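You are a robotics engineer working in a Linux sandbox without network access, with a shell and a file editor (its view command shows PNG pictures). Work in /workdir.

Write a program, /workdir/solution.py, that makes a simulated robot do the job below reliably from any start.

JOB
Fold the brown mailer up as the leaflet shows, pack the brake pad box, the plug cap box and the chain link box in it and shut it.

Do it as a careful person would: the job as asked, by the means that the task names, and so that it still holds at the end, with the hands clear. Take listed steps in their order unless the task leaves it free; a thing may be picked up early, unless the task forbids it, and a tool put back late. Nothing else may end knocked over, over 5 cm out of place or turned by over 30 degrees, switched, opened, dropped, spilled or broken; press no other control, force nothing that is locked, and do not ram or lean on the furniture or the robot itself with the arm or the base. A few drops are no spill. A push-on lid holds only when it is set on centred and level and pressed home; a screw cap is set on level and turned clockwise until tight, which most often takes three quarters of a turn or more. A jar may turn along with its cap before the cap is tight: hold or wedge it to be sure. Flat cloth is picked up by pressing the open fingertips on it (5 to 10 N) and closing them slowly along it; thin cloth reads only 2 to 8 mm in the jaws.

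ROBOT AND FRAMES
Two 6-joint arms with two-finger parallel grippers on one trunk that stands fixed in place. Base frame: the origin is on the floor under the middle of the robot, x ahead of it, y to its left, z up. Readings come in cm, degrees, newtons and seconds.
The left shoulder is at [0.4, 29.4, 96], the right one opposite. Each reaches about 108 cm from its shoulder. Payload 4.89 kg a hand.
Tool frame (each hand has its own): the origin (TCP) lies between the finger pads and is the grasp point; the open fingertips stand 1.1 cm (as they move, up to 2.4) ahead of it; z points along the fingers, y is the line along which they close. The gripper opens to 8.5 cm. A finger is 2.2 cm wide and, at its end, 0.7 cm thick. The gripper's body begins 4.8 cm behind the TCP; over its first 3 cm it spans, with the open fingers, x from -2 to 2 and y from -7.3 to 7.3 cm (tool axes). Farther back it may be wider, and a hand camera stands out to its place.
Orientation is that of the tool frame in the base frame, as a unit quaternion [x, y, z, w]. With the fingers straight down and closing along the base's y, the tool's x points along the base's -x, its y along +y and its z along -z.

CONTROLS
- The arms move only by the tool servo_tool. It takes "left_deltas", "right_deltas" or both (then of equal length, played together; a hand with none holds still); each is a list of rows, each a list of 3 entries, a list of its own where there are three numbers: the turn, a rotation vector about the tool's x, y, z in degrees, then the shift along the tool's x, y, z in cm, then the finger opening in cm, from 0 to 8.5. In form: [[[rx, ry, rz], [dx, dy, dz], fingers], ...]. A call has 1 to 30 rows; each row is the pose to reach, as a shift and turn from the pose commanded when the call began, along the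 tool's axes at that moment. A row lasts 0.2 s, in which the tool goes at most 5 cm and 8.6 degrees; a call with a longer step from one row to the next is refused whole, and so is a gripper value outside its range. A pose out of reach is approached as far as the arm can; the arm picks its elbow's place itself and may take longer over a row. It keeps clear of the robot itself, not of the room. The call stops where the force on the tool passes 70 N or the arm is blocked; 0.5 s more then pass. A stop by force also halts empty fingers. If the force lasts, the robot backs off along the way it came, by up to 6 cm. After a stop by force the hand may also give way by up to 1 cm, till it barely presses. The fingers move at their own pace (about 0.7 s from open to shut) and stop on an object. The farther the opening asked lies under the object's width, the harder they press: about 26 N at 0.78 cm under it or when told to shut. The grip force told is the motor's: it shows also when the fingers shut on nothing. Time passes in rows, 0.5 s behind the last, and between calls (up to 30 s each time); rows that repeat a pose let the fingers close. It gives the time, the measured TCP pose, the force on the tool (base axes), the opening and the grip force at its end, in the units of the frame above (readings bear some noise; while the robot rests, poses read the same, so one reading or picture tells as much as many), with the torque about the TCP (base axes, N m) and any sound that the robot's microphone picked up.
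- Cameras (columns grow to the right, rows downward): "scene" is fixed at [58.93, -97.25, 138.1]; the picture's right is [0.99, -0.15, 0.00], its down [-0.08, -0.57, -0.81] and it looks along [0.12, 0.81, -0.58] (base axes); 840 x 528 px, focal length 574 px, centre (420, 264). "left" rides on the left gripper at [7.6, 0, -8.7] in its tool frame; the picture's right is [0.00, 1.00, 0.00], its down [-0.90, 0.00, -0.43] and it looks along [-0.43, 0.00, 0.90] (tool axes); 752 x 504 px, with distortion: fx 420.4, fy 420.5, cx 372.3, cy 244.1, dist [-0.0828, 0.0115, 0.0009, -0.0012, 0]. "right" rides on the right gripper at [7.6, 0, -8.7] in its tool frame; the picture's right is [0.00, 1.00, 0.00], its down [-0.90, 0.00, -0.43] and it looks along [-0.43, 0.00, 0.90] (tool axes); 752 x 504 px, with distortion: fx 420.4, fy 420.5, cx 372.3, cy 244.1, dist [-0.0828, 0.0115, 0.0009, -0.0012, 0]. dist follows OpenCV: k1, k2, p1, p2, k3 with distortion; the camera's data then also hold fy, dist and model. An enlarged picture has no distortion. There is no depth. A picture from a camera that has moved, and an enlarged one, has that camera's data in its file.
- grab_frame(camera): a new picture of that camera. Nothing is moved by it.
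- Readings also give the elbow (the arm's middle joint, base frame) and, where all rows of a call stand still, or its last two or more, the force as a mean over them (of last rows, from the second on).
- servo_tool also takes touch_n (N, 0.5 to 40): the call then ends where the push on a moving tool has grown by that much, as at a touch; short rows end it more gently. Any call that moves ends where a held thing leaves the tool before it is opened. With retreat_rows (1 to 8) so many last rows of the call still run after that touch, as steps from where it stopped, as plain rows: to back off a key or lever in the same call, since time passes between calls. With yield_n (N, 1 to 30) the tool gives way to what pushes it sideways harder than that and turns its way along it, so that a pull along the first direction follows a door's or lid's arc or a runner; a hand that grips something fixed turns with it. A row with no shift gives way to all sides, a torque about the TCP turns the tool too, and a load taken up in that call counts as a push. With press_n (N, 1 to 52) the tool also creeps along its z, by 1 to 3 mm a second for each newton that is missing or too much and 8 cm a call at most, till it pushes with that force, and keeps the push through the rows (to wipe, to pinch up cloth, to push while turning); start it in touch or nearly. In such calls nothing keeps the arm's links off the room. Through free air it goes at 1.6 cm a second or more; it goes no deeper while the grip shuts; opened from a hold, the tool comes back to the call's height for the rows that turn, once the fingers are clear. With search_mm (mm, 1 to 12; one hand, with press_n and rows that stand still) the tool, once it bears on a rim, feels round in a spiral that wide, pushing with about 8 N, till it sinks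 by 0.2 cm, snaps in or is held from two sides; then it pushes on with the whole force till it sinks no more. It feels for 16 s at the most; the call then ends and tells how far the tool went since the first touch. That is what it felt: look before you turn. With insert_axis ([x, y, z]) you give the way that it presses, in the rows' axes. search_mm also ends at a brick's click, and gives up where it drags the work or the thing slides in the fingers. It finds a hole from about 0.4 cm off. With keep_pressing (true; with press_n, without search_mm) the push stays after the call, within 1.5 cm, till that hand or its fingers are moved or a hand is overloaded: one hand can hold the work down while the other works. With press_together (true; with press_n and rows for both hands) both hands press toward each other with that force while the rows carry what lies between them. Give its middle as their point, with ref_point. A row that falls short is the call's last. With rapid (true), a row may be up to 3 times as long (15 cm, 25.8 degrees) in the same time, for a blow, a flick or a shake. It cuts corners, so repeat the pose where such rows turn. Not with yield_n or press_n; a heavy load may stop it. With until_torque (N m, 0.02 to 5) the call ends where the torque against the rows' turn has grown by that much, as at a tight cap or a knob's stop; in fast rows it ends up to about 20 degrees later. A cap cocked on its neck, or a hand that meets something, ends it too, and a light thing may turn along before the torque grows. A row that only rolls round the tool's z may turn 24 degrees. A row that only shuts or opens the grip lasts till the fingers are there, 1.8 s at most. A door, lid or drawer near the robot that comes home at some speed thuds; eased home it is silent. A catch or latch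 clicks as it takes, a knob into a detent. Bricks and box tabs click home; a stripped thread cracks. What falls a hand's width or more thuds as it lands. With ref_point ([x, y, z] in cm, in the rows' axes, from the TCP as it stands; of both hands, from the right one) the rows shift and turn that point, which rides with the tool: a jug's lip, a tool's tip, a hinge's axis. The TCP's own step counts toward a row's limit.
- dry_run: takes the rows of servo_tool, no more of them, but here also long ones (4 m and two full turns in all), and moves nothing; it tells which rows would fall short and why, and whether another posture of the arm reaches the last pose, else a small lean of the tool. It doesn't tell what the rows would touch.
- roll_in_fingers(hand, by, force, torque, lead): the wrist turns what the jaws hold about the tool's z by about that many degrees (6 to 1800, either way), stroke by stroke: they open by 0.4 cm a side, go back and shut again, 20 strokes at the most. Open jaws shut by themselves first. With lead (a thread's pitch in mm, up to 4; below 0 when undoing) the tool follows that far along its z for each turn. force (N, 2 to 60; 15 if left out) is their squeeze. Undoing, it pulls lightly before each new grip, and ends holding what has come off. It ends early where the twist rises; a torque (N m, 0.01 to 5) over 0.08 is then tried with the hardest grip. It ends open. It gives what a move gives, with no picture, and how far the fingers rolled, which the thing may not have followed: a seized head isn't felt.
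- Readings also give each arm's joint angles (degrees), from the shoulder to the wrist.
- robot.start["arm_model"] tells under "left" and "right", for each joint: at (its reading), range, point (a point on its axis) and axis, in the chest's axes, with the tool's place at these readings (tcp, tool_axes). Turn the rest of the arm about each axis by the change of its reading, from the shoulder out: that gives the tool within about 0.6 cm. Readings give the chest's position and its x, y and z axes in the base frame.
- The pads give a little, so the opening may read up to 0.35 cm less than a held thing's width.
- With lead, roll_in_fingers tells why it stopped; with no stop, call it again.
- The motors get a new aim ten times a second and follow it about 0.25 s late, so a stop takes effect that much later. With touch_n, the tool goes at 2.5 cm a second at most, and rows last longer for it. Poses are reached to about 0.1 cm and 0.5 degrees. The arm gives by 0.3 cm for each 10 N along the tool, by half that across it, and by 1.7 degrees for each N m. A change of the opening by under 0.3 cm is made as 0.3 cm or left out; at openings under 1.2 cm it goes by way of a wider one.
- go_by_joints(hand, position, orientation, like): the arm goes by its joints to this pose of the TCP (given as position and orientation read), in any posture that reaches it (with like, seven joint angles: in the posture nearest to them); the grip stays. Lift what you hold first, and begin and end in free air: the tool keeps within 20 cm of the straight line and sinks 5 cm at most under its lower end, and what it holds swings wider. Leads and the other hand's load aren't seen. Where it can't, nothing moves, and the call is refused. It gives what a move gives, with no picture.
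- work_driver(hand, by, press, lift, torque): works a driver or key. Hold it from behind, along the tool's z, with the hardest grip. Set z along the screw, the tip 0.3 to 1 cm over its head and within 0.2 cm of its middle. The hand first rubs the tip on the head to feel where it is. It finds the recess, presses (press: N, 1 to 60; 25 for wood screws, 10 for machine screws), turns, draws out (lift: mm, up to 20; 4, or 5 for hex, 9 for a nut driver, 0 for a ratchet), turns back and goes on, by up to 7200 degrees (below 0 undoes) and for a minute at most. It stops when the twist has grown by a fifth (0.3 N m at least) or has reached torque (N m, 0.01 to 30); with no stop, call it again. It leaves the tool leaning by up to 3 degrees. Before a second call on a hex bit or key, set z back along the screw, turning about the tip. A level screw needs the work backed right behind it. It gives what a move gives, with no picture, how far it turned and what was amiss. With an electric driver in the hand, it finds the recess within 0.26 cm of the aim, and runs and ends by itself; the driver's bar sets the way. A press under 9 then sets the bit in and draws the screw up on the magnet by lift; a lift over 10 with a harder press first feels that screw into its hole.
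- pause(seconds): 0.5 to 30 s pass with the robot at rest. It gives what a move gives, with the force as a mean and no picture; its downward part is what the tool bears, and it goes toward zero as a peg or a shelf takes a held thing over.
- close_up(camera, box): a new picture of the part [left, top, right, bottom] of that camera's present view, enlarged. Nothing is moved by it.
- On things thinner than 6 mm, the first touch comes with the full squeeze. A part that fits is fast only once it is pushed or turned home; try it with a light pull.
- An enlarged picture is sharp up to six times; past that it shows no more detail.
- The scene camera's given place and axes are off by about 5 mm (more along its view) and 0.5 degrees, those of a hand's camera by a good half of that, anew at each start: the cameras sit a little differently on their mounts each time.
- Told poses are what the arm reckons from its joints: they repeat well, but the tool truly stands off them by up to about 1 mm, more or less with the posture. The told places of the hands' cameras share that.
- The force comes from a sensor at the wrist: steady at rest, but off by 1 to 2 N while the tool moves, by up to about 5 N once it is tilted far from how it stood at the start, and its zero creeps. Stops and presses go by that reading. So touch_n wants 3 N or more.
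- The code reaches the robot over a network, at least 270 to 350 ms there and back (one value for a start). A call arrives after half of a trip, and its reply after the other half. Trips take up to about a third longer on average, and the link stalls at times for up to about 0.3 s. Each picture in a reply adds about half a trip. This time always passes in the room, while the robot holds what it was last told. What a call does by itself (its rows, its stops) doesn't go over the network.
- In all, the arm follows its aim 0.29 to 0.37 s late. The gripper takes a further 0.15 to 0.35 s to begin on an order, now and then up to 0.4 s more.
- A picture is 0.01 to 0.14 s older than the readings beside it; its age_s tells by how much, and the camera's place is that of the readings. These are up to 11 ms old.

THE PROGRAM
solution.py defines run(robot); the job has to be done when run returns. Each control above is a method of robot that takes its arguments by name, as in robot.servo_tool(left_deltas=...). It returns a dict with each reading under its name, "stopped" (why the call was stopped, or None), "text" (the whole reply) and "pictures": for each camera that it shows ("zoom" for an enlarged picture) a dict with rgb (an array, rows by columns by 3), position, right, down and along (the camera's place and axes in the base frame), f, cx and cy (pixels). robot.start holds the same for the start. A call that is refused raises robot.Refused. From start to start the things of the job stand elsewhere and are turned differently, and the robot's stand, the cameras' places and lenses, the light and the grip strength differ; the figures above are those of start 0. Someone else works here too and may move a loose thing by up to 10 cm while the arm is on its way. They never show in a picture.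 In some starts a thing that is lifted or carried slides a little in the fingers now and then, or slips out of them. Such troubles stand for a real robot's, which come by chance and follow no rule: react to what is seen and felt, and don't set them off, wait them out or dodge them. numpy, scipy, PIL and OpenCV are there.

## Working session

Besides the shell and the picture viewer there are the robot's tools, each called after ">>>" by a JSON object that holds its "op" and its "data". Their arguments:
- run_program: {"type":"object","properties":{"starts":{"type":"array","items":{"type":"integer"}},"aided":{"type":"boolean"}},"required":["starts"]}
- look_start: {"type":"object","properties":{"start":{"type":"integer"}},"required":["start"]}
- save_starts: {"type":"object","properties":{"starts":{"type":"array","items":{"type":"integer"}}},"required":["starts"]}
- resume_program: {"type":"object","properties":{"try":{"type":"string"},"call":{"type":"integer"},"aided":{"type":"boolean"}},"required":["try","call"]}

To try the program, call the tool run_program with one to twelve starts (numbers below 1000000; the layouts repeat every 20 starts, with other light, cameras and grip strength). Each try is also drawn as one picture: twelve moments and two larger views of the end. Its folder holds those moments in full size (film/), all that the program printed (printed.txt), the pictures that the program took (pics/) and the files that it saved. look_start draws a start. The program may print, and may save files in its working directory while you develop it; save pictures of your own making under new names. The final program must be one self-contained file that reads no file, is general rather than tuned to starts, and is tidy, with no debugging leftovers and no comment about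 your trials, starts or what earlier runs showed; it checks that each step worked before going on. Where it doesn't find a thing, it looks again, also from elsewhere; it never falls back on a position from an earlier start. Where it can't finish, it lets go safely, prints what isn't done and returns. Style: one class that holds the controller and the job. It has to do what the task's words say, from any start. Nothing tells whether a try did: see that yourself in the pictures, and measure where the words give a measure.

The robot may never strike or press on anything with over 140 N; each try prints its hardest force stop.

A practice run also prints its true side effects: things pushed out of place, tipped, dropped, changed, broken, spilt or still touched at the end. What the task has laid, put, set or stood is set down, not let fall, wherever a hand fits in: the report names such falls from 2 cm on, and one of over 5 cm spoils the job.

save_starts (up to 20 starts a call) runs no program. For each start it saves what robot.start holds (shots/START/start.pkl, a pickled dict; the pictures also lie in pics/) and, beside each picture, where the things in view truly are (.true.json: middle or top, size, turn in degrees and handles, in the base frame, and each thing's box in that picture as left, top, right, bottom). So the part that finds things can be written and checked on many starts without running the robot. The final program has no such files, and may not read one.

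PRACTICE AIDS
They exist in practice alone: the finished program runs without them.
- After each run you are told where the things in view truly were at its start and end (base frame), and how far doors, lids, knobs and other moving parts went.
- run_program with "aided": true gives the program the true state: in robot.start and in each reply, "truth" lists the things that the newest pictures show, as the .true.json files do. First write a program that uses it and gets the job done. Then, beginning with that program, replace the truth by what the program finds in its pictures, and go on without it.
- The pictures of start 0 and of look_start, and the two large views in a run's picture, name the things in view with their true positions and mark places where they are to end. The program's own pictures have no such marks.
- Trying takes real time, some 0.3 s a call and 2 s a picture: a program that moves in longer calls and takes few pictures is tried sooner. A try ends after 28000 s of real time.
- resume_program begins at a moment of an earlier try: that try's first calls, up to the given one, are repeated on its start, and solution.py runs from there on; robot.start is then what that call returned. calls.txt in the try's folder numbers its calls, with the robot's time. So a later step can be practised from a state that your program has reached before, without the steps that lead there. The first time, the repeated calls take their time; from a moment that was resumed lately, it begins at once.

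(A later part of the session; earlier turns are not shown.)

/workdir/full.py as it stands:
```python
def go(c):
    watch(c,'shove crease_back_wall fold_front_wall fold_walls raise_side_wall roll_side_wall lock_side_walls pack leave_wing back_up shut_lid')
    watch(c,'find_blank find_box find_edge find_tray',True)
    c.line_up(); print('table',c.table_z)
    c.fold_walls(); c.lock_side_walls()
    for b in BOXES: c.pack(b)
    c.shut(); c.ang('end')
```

```bash
cd /workdir && wc -l core.py dev.py full.py && cat core.py | sed -n 1,420p
```

```text
  849 core.py
   92 dev.py
    7 full.py
  948 total
import re
from itertools import product

import cv2
import numpy as np
from scipy.spatial.transform import Rotation

HANDS = ("left", "right")
SIDE = {"left": -1, "right": 1}
X, Y, Z = np.eye(3)
CARD = 0.3  # thickness of the card, cm
GIVE = 0.045  # how far the arm gives under a press, cm per N
SHOULDER = {"left": np.array([6.0, 42, 96]), "right": np.array([6.0, -42, 96])}
REACH = 89.5  # how far from the shoulder the wrist is taken
WRIST = 24.0  # from the TCP back to the wrist
CAMERA, CAMERA_AXIS = np.array([7.6, 0, -8.7]), np.array([-0.43, 0, 0.9])  # in the tool frame
BOXES = {"brake pad box": (8.8, 5.2, 1.7), "plug cap box": (7.6, 2.8, 1.7), "chain link box": (5.0, 4.0, 1.6)}
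# Where each box goes in the tray: x, y and the height of what it lies on.
BERTHS = {"brake pad box": (-1.9, 0.4, CARD), "plug cap box": (3.0, 0.4, CARD), "chain link box": (-1.9, 0.4, CARD + 1.7)}

# The mailer's frame has its origin under the middle of the base and y towards the lid.
# Its half at x > 0, panel by panel: what the panel hangs on, a point and the axis of that crease, its flat outline.
PANELS = {
    "base": (None, (0, 0), X, [(0, -5.65), (9.33, -5.65), (9.33, 5.65), (0, 5.65)]),
    "front": ("base", (0, -5.65), -X, [(0, -12.1), (9, -12.1), (9, -5.65), (0, -5.65)]),
    "back": ("base", (0, 5.65), X, [(0, 5.65), (9, 5.65), (9, 12.16), (0, 12.16)]),
    "front_ear": ("front", (9, 0), -Y, [(9, -5.8), (14.15, -5.8), (14.15, -10.35), (11.7, -11.75), (9, -11.9)]),
    "back_ear": ("back", (9, 0), -Y, [(9, 5.8), (14.15, 5.8), (14.15, 10.35), (11.7, 11.75), (9, 11.9)]),
    "outer": ("base", (9.33, 0), -Y, [(9.33, -5.75), (15.84, -5.75), (15.84, 5.75), (9.33, 5.75)]),
    "inner": ("outer", (15.84, 0), -Y, [(15.84, -5.35), (22.8, -5.05), (22.8, 5.05), (15.84, 5.35)]),
    "lid": ("back", (0, 12.16), X, [(0, 12.16), (8.19, 12.16), (8.19, 23.14), (0, 23.14)]),
    "wing": ("lid", (8.19, 0), -Y, [(8.19, 12.3), (10, 12.9), (12, 14.5), (13.75, 17), (13.75, 20.4), (8.19, 22.4)]),
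    "tuck": ("lid", (0, 23.14), X, [(0, 23.14), (7.7, 23.14), (7.7, 26.5), (7, 28.2), (5.3, 28.9), (0, 28.9)]),
}
TRAY = dict(front=90, back=90, front_ear=90, back_ear=90, outer=90, inner=180)
CORNER = np.array([14.15, 5.78, 0])  # inside corner between an ear and a side flap
PIVOT = np.array([0, 8.4, 0])  # middle of the flat blank
# Plan of the table: one cell a centimetre, rows along x and columns along y.
PLAN = np.stack(np.meshgrid(np.arange(35.0, 125), np.arange(-80.0, 81), indexing="ij"), axis=-1)


def unit(v):
    v = np.asarray(v, float)
    return v / np.linalg.norm(v)


def turn(axis, degrees):
    return Rotation.from_rotvec(unit(axis) * np.radians(degrees)).as_matrix()


def cos(degrees):
    return np.cos(np.radians(degrees))


def sin(degrees):
    return np.sin(np.radians(degrees))


def wrap(degrees, period=360.0):
    return (degrees + period / 2) % period - period / 2


def lean(towards, degrees):
    """Direction from the fingertips to the wrist, so many degrees off the vertical."""
    return unit(towards) * sin(degrees) + Z * cos(degrees)


def tool(back, camera):
    """Tool axes with the wrist along `back` and the hand camera on the side `camera`."""
    z = -unit(back)
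    x = unit(np.asarray(camera, float) - z * np.dot(camera, z))
    return np.column_stack([x, np.cross(z, x), z])


def tip_ahead(opening):
    """How far the fingertips stand ahead of the TCP."""
    return np.sqrt(5.715 ** 2 - (opening / 2 - 0.54) ** 2) - 3.29


def tip_extent(R, direction, opening=0.0):
    """How far the fingers' ends stand out from the middle of the tips in that direction."""
    x, y, z = R.T @ direction
    half = opening / 2
    return 1.1 * abs(x) + max((half + 0.65) * abs(y), (half + 1.25) * abs(y) - 0.7 * z)


def mailer(**folds):
    """The mailer's panels with their creases folded by so many degrees."""
    frames, pieces = {None: (np.eye(3), Z * CARD / 2)}, []
    for name, (parent, point, axis, outline) in PANELS.items():
        (R, t), S, crease = frames[parent], turn(axis, folds.get(name, 0)), np.array([*point, 0])
        frames[name] = R, t = R @ S, t + R @ (crease - S @ crease)
        points = np.pad(outline, ((0, 0), (0, 1))) @ R.T + t
        pieces += [points, points * [-1, 1, 1]]
    return pieces


def cuboid(size):
    return [np.array([(i, j, k) for i in (-0.5, 0.5) for j in (-0.5, 0.5) for k in (0, 1)]) * size]


def placed(pieces, x, y, yaw, z=0.0):
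    R = turn(Z, yaw)
    return [points @ R.T + [x, y, z] for points in pieces]


def project(view, points):
    d = points - view["position"]
    depth = np.maximum(d @ view["along"], 1.0)
    return np.stack([view["cx"] + view["f"] * (d @ view["right"]) / depth,
                     view["cy"] + view["f"] * (d @ view["down"]) / depth], axis=-1)


def paint(shape, outlines):
    """Mask of convex pieces whose corners are given as (column, row)."""
    mask = np.zeros(shape, np.uint8)
    for corners in outlines:
        cv2.fillConvexPoly(mask, cv2.convexHull(np.round(corners * 16).astype(np.int32)), 1, shift=4)
    return mask


def silhouette(view, pieces):
    return paint(view["mat"].shape, [project(view, points) for points in pieces])


def footprint(pieces):
    return paint(PLAN.shape[:2], [(points[:, :2] - PLAN[0, 0])[:, ::-1] for points in pieces])


def from_above(views, colour, z):
    """Which cells of the plan show that colour in any view, at height z."""
    cells = np.dstack([PLAN, np.full(PLAN.shape[:2], z)])
    return np.max([cv2.remap(view[colour].astype(np.uint8), project(view, cells).astype(np.float32), None,
                             cv2.INTER_NEAREST) for view in views], axis=0)


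def clearance(mask):
    """Distance of each cell from the nearest set one."""
    return cv2.distanceTransform((mask == 0).astype(np.uint8), cv2.DIST_L2, cv2.DIST_MASK_PRECISE)


def fit(views, evidence, shape, guesses, steps):
    """Climb from the best guess to the values at which shape(*values) covers most evidence.

    Also gives the mean evidence under that silhouette."""
    def score(values):
        pieces = shape(*values)
        masks = [silhouette(view, pieces) for view in views]
        areas = [cv2.countNonZero(mask) for mask in masks]
        return sum(cv2.mean(e, mask)[0] * area for e, mask, area in zip(evidence, masks, areas)), sum(areas)

    values = np.array(max(guesses, key=score), float)
    best = score(values)
    for scale in 0.5 ** np.arange(5):
        better = True
        while better:
            better = False
            for step in np.vstack([np.diag(steps), -np.diag(steps)]) * scale:
                trial = score(values + step)
                if trial[0] > best[0] + 1e-3:
                    values, best, better = values + step, trial, True
    return values, best[0] / max(best[1], 1)


class Packer:
    def __init__(self, robot):
        self.robot = robot
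        self.state = robot.start
        self.aim = {h: self.pose(h) for h in HANDS}
        self.sent = dict(self.aim)
        self.grip = {h: float(np.clip(round(self.state[h + "_opening"], 1), 0, 8.5)) for h in HANDS}
        self.table_z = 74.0
        self.edge = None
        self.origin = self.axes = self.yaw = None
        self.mat_colour = {}
        self.table = None
        self.boxes = {}
        self.in_hand = {}
        self.clicks = 0

    # ---- controller
    def pose(self, hand):
        return (np.array(self.state[hand + "_position"], float),
                Rotation.from_quat(self.state[hand + "_orientation"]).as_matrix())

    def force(self, hand):
        return np.array(self.state[hand + "_wrist_force"], float)

    def call(self, control, **arguments):
        self.state = getattr(self.robot, control)(**arguments)
        self.clicks += sum(line.count("click") for line in self.state["text"].split("\n") if line.startswith("heard"))
        return self.state

    def rows(self, paths, speed, spin):
        """Cut {hand: [(tcp, axes, opening), ...]} into rows that the hands play together."""
        rows = {h: [] for h in paths}
        last = {h: (*self.aim[h], self.grip[h]) for h in paths}
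        for i in range(max(map(len, paths.values()))):
            legs, count = {}, 1
            for h, path in paths.items():
                p0, R0, g0 = last[h]
                p, R, g = path[min(i, len(path) - 1)]
                last[h] = (p, R, g0 if g is None else g)
                rotation = Rotation.from_matrix(R0.T @ R).as_rotvec()
                legs[h] = (p0, R0, p - p0, rotation, last[h][2])
                seconds = max(np.linalg.norm(p - p0) / speed, np.degrees(np.linalg.norm(rotation)) / spin)
                count = max(count, int(np.ceil(seconds / 0.2 - 1e-6)))
            for h, (p0, R0, shift, rotation, g) in legs.items():
                rows[h] += [(p0 + shift * k, R0 @ Rotation.from_rotvec(rotation * k).as_matrix(), g)
                            for k in np.arange(1, count + 1) / count]
        return rows

    def move(self, paths, speed=20.0, spin=40.0, **options):
        """Play the paths; tells why the move was stopped, or None. A hand without a path keeps its aim."""
        rows = self.rows(paths, speed, spin)
        while any(rows.values()):
            count = min(30, max(map(len, rows.values())))
            batch = {h: rows[h][:count] if h in rows else [(*self.aim[h], self.grip[h])] * count
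                     for h in HANDS if h in rows or self.sent[h] is not self.aim[h]}
            deltas = {}
            for h in batch:
                p0, R0 = self.sent[h]
                deltas[h + "_deltas"] = [[Rotation.from_matrix(R0.T @ R).as_rotvec(degrees=True).tolist(),
                                          (R0.T @ (p - p0)).tolist(), float(g)] for p, R, g in batch[h]]
            reply = self.call("servo_tool", **deltas, **options)
            if reply["stopped"]:
                self.sent = {h: self.pose(h) for h in HANDS}
                if "left the tool" not in reply["text"]:
                    self.aim.update({h: self.sent[h] for h in rows})
                    if "touch_n" not in options:
                        raise RuntimeError(f"a move was stopped ({reply['stopped']})")
                    return reply["stopped"]
                count = max(1, int(re.search(r"stopped in row (\d+)", reply["text"])[1]) - 1)
            for h in batch:
                p, R, self.grip[h] = batch[h][count - 1]
                self.aim[h] = (p, R)
                if not reply["stopped"]:
                    self.sent[h] = self.aim[h]
            rows = {h: rows[h][count:] for h in rows}
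        return None

    def insist(self, hand, limit=1.6):
        """Make up for what the arm gives, till the tool stands where it was aimed."""
        goal, R = self.aim[hand]
        for _ in range(3):
            short = goal - self.pose(hand)[0]
            extra = self.aim[hand][0] - goal + 1.3 * short
            if np.linalg.norm(short) < 0.12 or np.linalg.norm(self.aim[hand][0] - goal) > limit - 0.05:
                break
            self.move({hand: [(goal + extra * min(1, limit / np.linalg.norm(extra)), R, None)]}, speed=2)

    def shift(self, hand, by, opening=None, **options):
        p, R = self.aim[hand]
        return self.move({hand: [(p + by, R, opening)]}, **options)

    def above(self, hand, p, R, z):
        """The point over p at height z at least, drawn in as far as the arm's reach asks."""
        p = np.array([*p[:2], max(p[2], z)])
        arm = p - R[:, 2] * WRIST - SHOULDER[hand]
        return p - unit(arm * [1, 1, 0]) * max(0, np.hypot(*arm[:2]) - np.sqrt(REACH ** 2 - arm[2] ** 2))

    def approach(self, paths, height=26.0):
        """Go from above to the start of each hand's path, and along it."""
        full = {}
        for h, path in paths.items():
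            (p0, R0), (p, R, g) = self.aim[h], path[0]
            z = self.table_z + height
            start, end = self.above(h, p0, R0, z), self.above(h, p, R, z)
            half_way = tool(-R0[:, 2] - R[:, 2], -X)  # a wide turn passes the middle of the wrist's range
            wide = R0[1, 0] * R[1, 0] < 0 and np.trace(R0.T @ R) < 1
            full[h] = [(start, R0, None)] + [((start + end) / 2, half_way, g)] * int(wide) + [(end, R, g)] + path
        self.move(full)

    def rest(self, *hands):
        self.approach({h: [(np.array([56.0, -SIDE[h] * 42, self.table_z + 32]), tool(Z, -X), None)] for h in hands})

    # ---- seeing
    def look(self, hand):
        """A picture from that hand with a mask for each colour; colours are judged against the blue mat."""
        view = dict(self.robot.grab_frame(camera=hand)["pictures"][hand])
        f, cx, cy = view["f"], view["cx"], view["cy"]
        rgb = cv2.undistort(view["rgb"], np.array([[f, 0, cx], [0, view.get("fy", f), cy], [0, 0, 1]]),
                            np.array(view.get("dist", np.zeros(5))), None, np.array([[f, 0, cx], [0, f, cy], [0, 0, 1]]))
        red, green, blue = np.log(cv2.GaussianBlur(rgb.astype(np.float32), (0, 0), 1.0) + 6).transpose(2, 0, 1)
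        colour = np.dstack([red - green, blue - green, green])
        if hand not in self.mat_colour:
            bright = green > np.median(green) - 0.5
            mat = bright & (np.abs(blue - red - np.percentile((blue - red)[bright], 88)) < 0.1)
            self.mat_colour[hand] = np.median(colour[mat], axis=0)
        r, b, light = (colour - self.mat_colour[hand]).transpose(2, 0, 1)
        view["mat"] = (np.hypot(r, b) < 0.15) & (light > -1.0)
        view["card"] = (np.hypot(r - 0.36, (b + 0.5) / 1.2) < 0.11) & (light > -1.2) & (light < 0.55)
        view["brake pad box"] = (r > 0.42) & (b > -0.1 - 0.45 * r)
        view["plug cap box"] = (r > 0.15) & (r < 0.6) & ((b < -0.78) | (b < -0.42) & (light > 0.55))
        view["chain link box"] = (b < -0.22) & (r < -0.1 - 0.5 * b) & (r < 0.1)
        view["pale"] = ~view["mat"] & ~view["card"] & (light > -0.3)
        return view

    def view_pose(self, target, R, distance):
        return np.asarray(target, float) - R @ (CAMERA + CAMERA_AXIS * distance), R, 8.5

    def overview(self, spread=22.0, tilt=12.0):
        R = tool(lean(-X, tilt), -X)
        self.approach({h: [self.view_pose([82, -SIDE[h] * spread, self.table_z], R, 62)] for h in HANDS})
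        return [self.look(h) for h in HANDS]

    def search(self, what, finder, views=None):
        """What the finder makes of the views; where it finds nothing, it gets others from elsewhere."""
        for spread, tilt in ((22, 12), (38, 12), (15, 0), (32, -6)):
            found = finder(views or self.overview(spread, tilt))
            if found is not None:
                return found
            views = None
        raise RuntimeError(f"the {what} cannot be seen")

    def find_edge(self, views):
        """Where the mat begins, ahead of the robot."""
        xs, ys = np.arange(40, 80, 0.1), np.arange(-50.0, 51)
        points = np.stack(np.meshgrid(xs, ys, [self.table_z], indexing="ij"), axis=-1)[:, :, 0]
        edges = []
        for view in views:
            mat = cv2.remap(view["mat"].astype(np.uint8), project(view, points).astype(np.float32), None, cv2.INTER_NEAREST)
            mat = cv2.morphologyEx(mat, cv2.MORPH_OPEN, np.ones((21, 1), np.uint8))
            firsts = xs[mat.argmax(axis=0)][mat.any(axis=0)]
            if len(firsts) > 15:
                edges.append(np.median(firsts[np.abs(firsts - np.percentile(firsts, 15)) < 0.8]))
        return np.mean(edges) if edges else None

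    def card_evidence(self, views):
        return [view["card"] - (view["mat"] + 0.5 * view["pale"]).astype(np.float32) for view in views]

    def find_blank(self, views):
        """x, y, yaw of the flat blank and the height it lies at."""
        plan = from_above(views, "card", self.table_z).astype(np.float32) - from_above(views, "mat", self.table_z)
        flat, matches = mailer(), []
        for yaw in range(0, 360, 4):
            pattern = paint((61, 61), [points[:, 1::-1] for points in placed(flat, 30, 30, yaw)])
            match = cv2.filter2D(plan, -1, pattern.astype(np.float32), borderType=cv2.BORDER_CONSTANT)
            matches.append((match.max(), *PLAN.reshape(-1, 2)[match.argmax()], yaw, self.table_z))
        pose, cover = fit(views, self.card_evidence(views), lambda *pose: placed(flat, *pose),
                          [match[1:] for match in sorted(matches)[-6:]], (1, 1, 3, 1))
        return pose if cover > 0.6 else None

    def find_box(self, name, views, floor=0.0):
        """x, y, yaw of a box that lies `floor` above the table."""
        z, size = self.table_z + floor, BOXES[name]
        plan = cv2.blur((from_above(views, name, z + 1) & self.table).astype(np.float32), (5, 5))
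        if plan.max() < 0.2:
            return None
        x, y = PLAN.reshape(-1, 2)[cv2.GaussianBlur(plan, (0, 0), 1.5).argmax()]
        evidence = [np.where(view[name], 1, 0.6 * view["pale"] - (view["mat"] | view["card"])).astype(np.float32)
                    for view in views]
        pose, cover = fit(views, evidence, lambda *pose: placed(cuboid(size), *pose, z),
                          [(x, y, yaw) for yaw in range(0, 180, 15)], (0.8, 0.8, 10))
        return pose if cover > 0.5 else None

    def agrees(self, pose):
        """Whether a pose seen is the one that the mailer was given, within what the cameras can tell."""
        return np.linalg.norm(pose[:2] - self.origin[:2]) < 0.9 and abs(wrap(pose[2] - self.yaw)) < 2.5

    def find_tray(self, views, **folds):
        """x, y, yaw of the folded mailer and the angle of its lid."""
        def shape(x, y, yaw, lid):
            return placed(mailer(**TRAY, **folds, lid=lid), x, y, yaw, self.table_z)

        shifts = product((0, -4, 4, -8, 8), repeat=2)
        guesses = [(self.origin[0] + dx, self.origin[1] + dy, self.yaw, folds.get("tuck", 0)) for dx, dy in shifts]
        pose, cover = fit(views, self.card_evidence(views), shape, guesses, (1, 1, 4, 4))
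        return pose if cover > 0.3 else None

    def track_tray(self, views=None):
        """Follow the tray if it has been moved."""
        pose = self.search("mailer", self.find_tray, views)
        if not self.agrees(pose):
            self.place(*pose[:3])

    def survey(self):
        """Find the table, the flat blank and the boxes."""
        views = self.overview()
        *pose, z = self.search("mailer", self.find_blank, views)
        if self.edge is None:
            self.table_z = z
            self.place(*pose)
            self.feel_table()
            self.edge = self.search("table's edge", self.find_edge, views)
        self.place(*pose)
        self.mat = from_above(views, "mat", self.table_z)
        solid = cv2.morphologyEx(self.mat, cv2.MORPH_OPEN, np.ones((5, 5), np.uint8))
        self.table = paint(solid.shape, [np.argwhere(solid)[:, ::-1]])
        for name in BOXES:
            self.boxes[name] = self.search(name, lambda views: self.find_box(name, views), views)

    def feel_table(self):
        """Take the table's height by touching the flat blank with each hand."""
        heights = []
        for hand in HANDS:
            spots = [self.origin + self.axes @ [x, y, 0] for x, y in ((-6, 0), (6, 0), (0, -8), (0, 16))]
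            spot = min(spots, key=lambda p: np.linalg.norm(p - SHOULDER[hand]))
            start = self.aim[hand]
            self.approach({hand: [(spot + Z * (1.8 + tip_ahead(0)), tool(Z, -X), 0)]})
            if not self.shift(hand, -Z * 3.5, speed=0.7, touch_n=4):
                raise RuntimeError("the table is not where it was seen")
            heights.append(self.pose(hand)[0][2] - tip_ahead(0) - CARD)
            self.move({hand: [(self.aim[hand][0] + Z * 5, self.aim[hand][1], None), (*start, 8.5)]})
        self.table_z = np.mean(heights)

    # ---- mailer frame
    def place(self, x, y, yaw):
        self.origin, self.yaw, self.axes = np.array([x, y, self.table_z]), yaw, turn(Z, yaw)

    def at(self, tip, R, opening=0.0):
        """The pose with the middle of the fingertips at `tip`, given in the mailer's frame."""
        return (self.origin + self.axes @ (np.asarray(tip, float) - R[:, 2] * tip_ahead(opening)),
                self.axes @ R, opening)

    def on_card(self, spot, R, opening, above):
        """The pose with the fingertips that far above the flat card."""
        return self.at([*spot, CARD + above + tip_extent(R, -Z, opening)], R, opening)

    def hold(self, hand, spot, R, opening=0.0, force=25.0):
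```

```bash
cd /workdir && cat dev.py full.py mk.sh; ls runs/029_start9 runs/029_start9/pics; cat runs/029_start9/log.txt
```

```text
np.set_printoptions(precision=2, suppress=True, linewidth=200)
import sys,pickle,base64,zlib,traceback,builtins
OUT=[]; TRACE=[]
def print(*a,**k): OUT.append(' '.join(map(str,a))); TRACE.append(OUT[-1])
SHORT = {'front wall':'F','back wall':'B','lid':'Lid','tuck flap':'Tuck'}
for s_,n_ in (('left','l'),('right','r')):
    for a_,b_ in (('front ear','FE'),('back ear','BE'),('outer wall','O'),('wall top','T'),('inner wall','I'),('lid wing','W')):
        SHORT[s_+' '+a_]=n_+b_
class Dev(Packer):
    def truth(self, cams=('scene',)):
        T={}
        for cam in cams:
            r=self.robot.grab_frame(camera=cam)
            if cam=='scene': self.scene_=r['pictures']['scene']
            for t in r.get('truth',[]): T[t['name'].replace('brown mailer ','')]=t
        self.T=T; return T
    def true_pose(self,T):
        t=T['brown mailer']; a=t['yaw']
        if 'left outer wall' in T and 'right outer wall' in T:
            v=np.array(T['right outer wall']['pivot'])-T['left outer wall']['pivot']; a=np.degrees(np.arctan2(v[1],v[0]))
        return t['centre'][0],t['centre'][1],a
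    def cheat(self,cams=('scene',)):
        T=self.truth(cams); p=self.true_pose(T); self.report('cheat',T); self.place(*p)
    def report(self,tag,T):
        s=' '.join(f"{SHORT[n]}={t['now']:.0f}" for n,t in sorted(T.items()) if 'now' in t and abs(t['now'])>1.5)
        d=''
        if 'brown mailer' in T:
            p=self.true_pose(T); d=f"pose {np.array(p)} tilt {T['brown mailer']['tilt']}"
            if self.origin is not None: d+=f" off {(self.axes.T@(np.array([p[0],p[1],74])-self.origin))[:2]} {wrap(p[2]-self.yaw):.1f}"
        if tag.startswith('pack'): d+=''.join(f" {n[:5]}{self.axes.T@(np.array(T[n]['centre'])-self.origin)}{wrap(T[n].get('yaw',0)-self.yaw-90,180):.0f}" for n in BOXES if n in T and tag[5:9]==n[:4])
        print(f'  [{tag}] #{self.n}',s,d)
    def ang(self,tag='',cams=('scene',)): self.report(tag,self.truth(cams))
    def show(self,tag,*hs):
        A=self.axes if self.axes is not None else np.eye(3)
        print(tag,f'#{self.n}',*[f"| {h[0]} tip{A.T@(self.pose(h)[0]+self.pose(h)[1][:,2]*tip_ahead(min(8.5,self.state[h+'_opening']))-self.origin)} e{A.T@(self.pose(h)[0]-self.aim[h][0])} F{(A.T@self.force(h)).round(1)} g{self.state[h+'_opening']}" for h in hs or HANDS])
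    def call(self,control,**a):
        r=super().call(control,**a)
        f=sys._getframe(1); names=[]
        while f and len(names)<2:
            if f.f_code.co_name not in ('call','move','_move','approach','shift','w'): names.append(f.f_code.co_name)
            f=f.f_back
        A=self.axes if self.axes is not None else np.eye(3)
        TRACE.append(f"{self.n} {names[0]} "+' '.join(f"|{h[0]} F{(A.T@self.force(h)).round(1)} e{(A.T@(self.pose(h)[0]-self.aim[h][0])).round(1) if 0 else ''} g{r[h+'_opening']}" for h in HANDS if h+'_deltas' in a))
        for l in r['text'].split('\n'):
            if 'out of reach' in l or not any(l.startswith(k) for k in ('left','right','time_s','chest')):
                if 'as was asked' not in l and 'stops so far' not in l and l.strip(): (TRACE.append if 'left the tool' in l and names[0] not in('carry','pick','set_down') else print)(f'   >> {self.n} {names[0]} {l[:150]}')
        return r
    def trace(self,zoom=None,half=110,hands=()):
        mv=self.move
        def m(paths,*a,**k):
            r=mv(paths,*a,**k); self.show('m',*hands)
            if zoom is not None: self.zoom(zoom,half)
            return r
        self.move=m
    def zoom(self,p,half=70):
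        P=self.scene_ if hasattr(self,'scene_') else self.robot.grab_frame(camera='scene')['pictures']['scene']; self.scene_=P
        d=self.origin+self.axes@np.array(p,float)-P['position']; u=P['cx']+P['f']*(d@P['right'])/(d@P['along']); v=P['cy']+P['f']*(d@P['down'])/(d@P['along'])
        u=np.clip(u,half*1.6,840-half*1.6); v=np.clip(v,half,528-half)
        r=self.robot.close_up(camera='scene',box=[int(u-half*1.59),int(v-half),int(u+half*1.59),int(v+half)])
        self.report('zoom',{t['name'].replace('brown mailer ',''):t for t in r['truth']})
    @property
    def n(self): return self.robot.n
class Counted:
    def __init__(s,r,n=0): s.r=r; s.n=n; s.start=r.start; s.Refused=r.Refused
    def __getattr__(s,k):
        f=getattr(s.r,k)
        def g(**a):
            s.n+=1; return f(**a)
        return g
LOG={}
def snap(c): LOG[c.n]=zlib.compress(pickle.dumps({k:v for k,v in c.__dict__.items() if k not in('robot','state','T','scene_') and not callable(v)}))
_mv=Packer.move
def _move(self,*a,**k):
    snap(self); r=_mv(self,*a,**k); snap(self); return r
Packer.move=_move
def watch(c,names,show=False):
    for n in names.split():
        def mk(f,n):
            def w(*a,**k):
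                r=f(*a,**k); tag=n+' '+' '.join(str(x)[:5] for x in a if isinstance(x,(str,int)))
                if show: print('  ',tag,c.n,np.array(r) if isinstance(r,(np.ndarray,float)) else r)
                else: c.ang(tag)
                return r
            return w
        setattr(c,n,mk(getattr(c,n),n))
def run(robot):
    c=Dev(Counted(robot,RESUME[0] if RESUME else 0))
    if RESUME: c.__dict__.update(pickle.loads(zlib.decompress(base64.b64decode(RESUME[1])))); snap(c)
    try: go(c)
    except Exception: print(traceback.format_exc()[-600:]); builtins.print(OUT[-1][-150:])
    pickle.dump(LOG,open('state.pkl','wb')); open('log.txt','w').write('\n'.join(OUT)+'\n'); open('trace.txt','w').write('\n'.join(TRACE)+'\n')
def go(c):
    watch(c,'shove crease_back_wall fold_front_wall fold_walls raise_side_wall roll_side_wall lock_side_walls pack leave_wing back_up shut_lid')
    watch(c,'find_blank find_box find_edge find_tray',True)
    c.line_up(); print('table',c.table_z)
    c.fold_walls(); c.lock_side_walls()
    for b in BOXES: c.pack(b)
    c.shut(); c.ang('end')
#!/bin/bash
# mk.sh [try call] <<< 'def go(c): ...'
R=None
if [ -n "$1" ]; then R=$(python3 -c "
import pickle,glob,base64
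L=pickle.load(open(glob.glob('runs/$1*/state.pkl')[0],'rb')); n=max(k for k in L if k<=$2); print(($2,base64.b64encode(L[n])))"); fi
(cat core.py dev.py; echo "RESUME=$R"; cat -) > solution.py; python3 -m py_compile solution.py
runs/029_start9:
calls.txt
film
film.png
log.txt
pics
printed.txt
solution.py
state.pkl
trace.txt

runs/029_start9/pics:
000_left.json
000_left.png
000_right.json
000_right.png
000_scene.json
000_scene.png
002_left.json
002_left.png
003_right.json
003_right.png
015_right.json
015_right.png
018_left.json
018_left.png
019_right.json
019_right.png
023_right.json
023_right.png
026_left.json
026_left.png
027_right.json
027_right.png
031_right.json
031_right.png
034_left.json
034_left.png
035_right.json
035_right.png
039_right.json
039_right.png
042_left.json
042_left.png
043_right.json
043_right.png
047_right.json
047_right.png
050_left.json
050_left.png
051_right.json
051_right.png
055_right.json
055_right.png
058_left.json
058_left.png
059_right.json
059_right.png
063_right.json
063_right.png
065_left.json
065_left.png
066_right.json
066_right.png
071_right.json
071_right.png
073_left.json
073_left.png
074_right.json
074_right.png
   find_blank  3 [ 72.5  -11.44 270.06  73.62]
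   find_edge  9 63.25000000000033
   find_box brake 9 [ 83.2   23.4  146.25]
   find_box plug  9 [ 99.   -37.2   36.25]
   find_box chain 9 [ 69.65 -45.3  107.5 ]
   find_box plug  11 None
   find_box plug  14 [ 99.05 -37.1   35.  ]
   find_box plug  17 None
   find_box plug  20 [ 99.   -37.05  36.25]
   find_box plug  23 None
   find_box plug  26 [ 99.25 -37.    35.  ]
   find_box plug  29 None
   find_box plug  32 [ 99.   -37.1   36.25]
   find_box plug  35 None
   find_box plug  38 [ 99.1  -37.    35.62]
   find_box plug  41 None
   find_box plug  44 [ 99.2 -37.   35. ]
   find_box plug  47 None
   find_box plug  50 [ 99.   -37.15  34.38]
   find_box plug  53 None
   find_box plug  56 [ 99.2 -37.   35. ]
Traceback (most recent call last):
  File "solution.py", line 939, in run
    try: go(c)
         ~~^^^
  File "solution.py", line 946, in go
    c.line_up(); print('table',c.table_z)
    ~~~~~~~~~^^
  File "solution.py", line 618, in line_up
    if not self.clear_way() and self.turn_blank():
           ~~~~~~~~~~~~~~^^
  File "solution.py", line 521, in clear_way
    hand = self.pick(name)
  File "solution.py", line 479, in pick
    raise RuntimeError(f"the {name} could not be picked up")
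RuntimeError: the plug cap box could not be picked up
```

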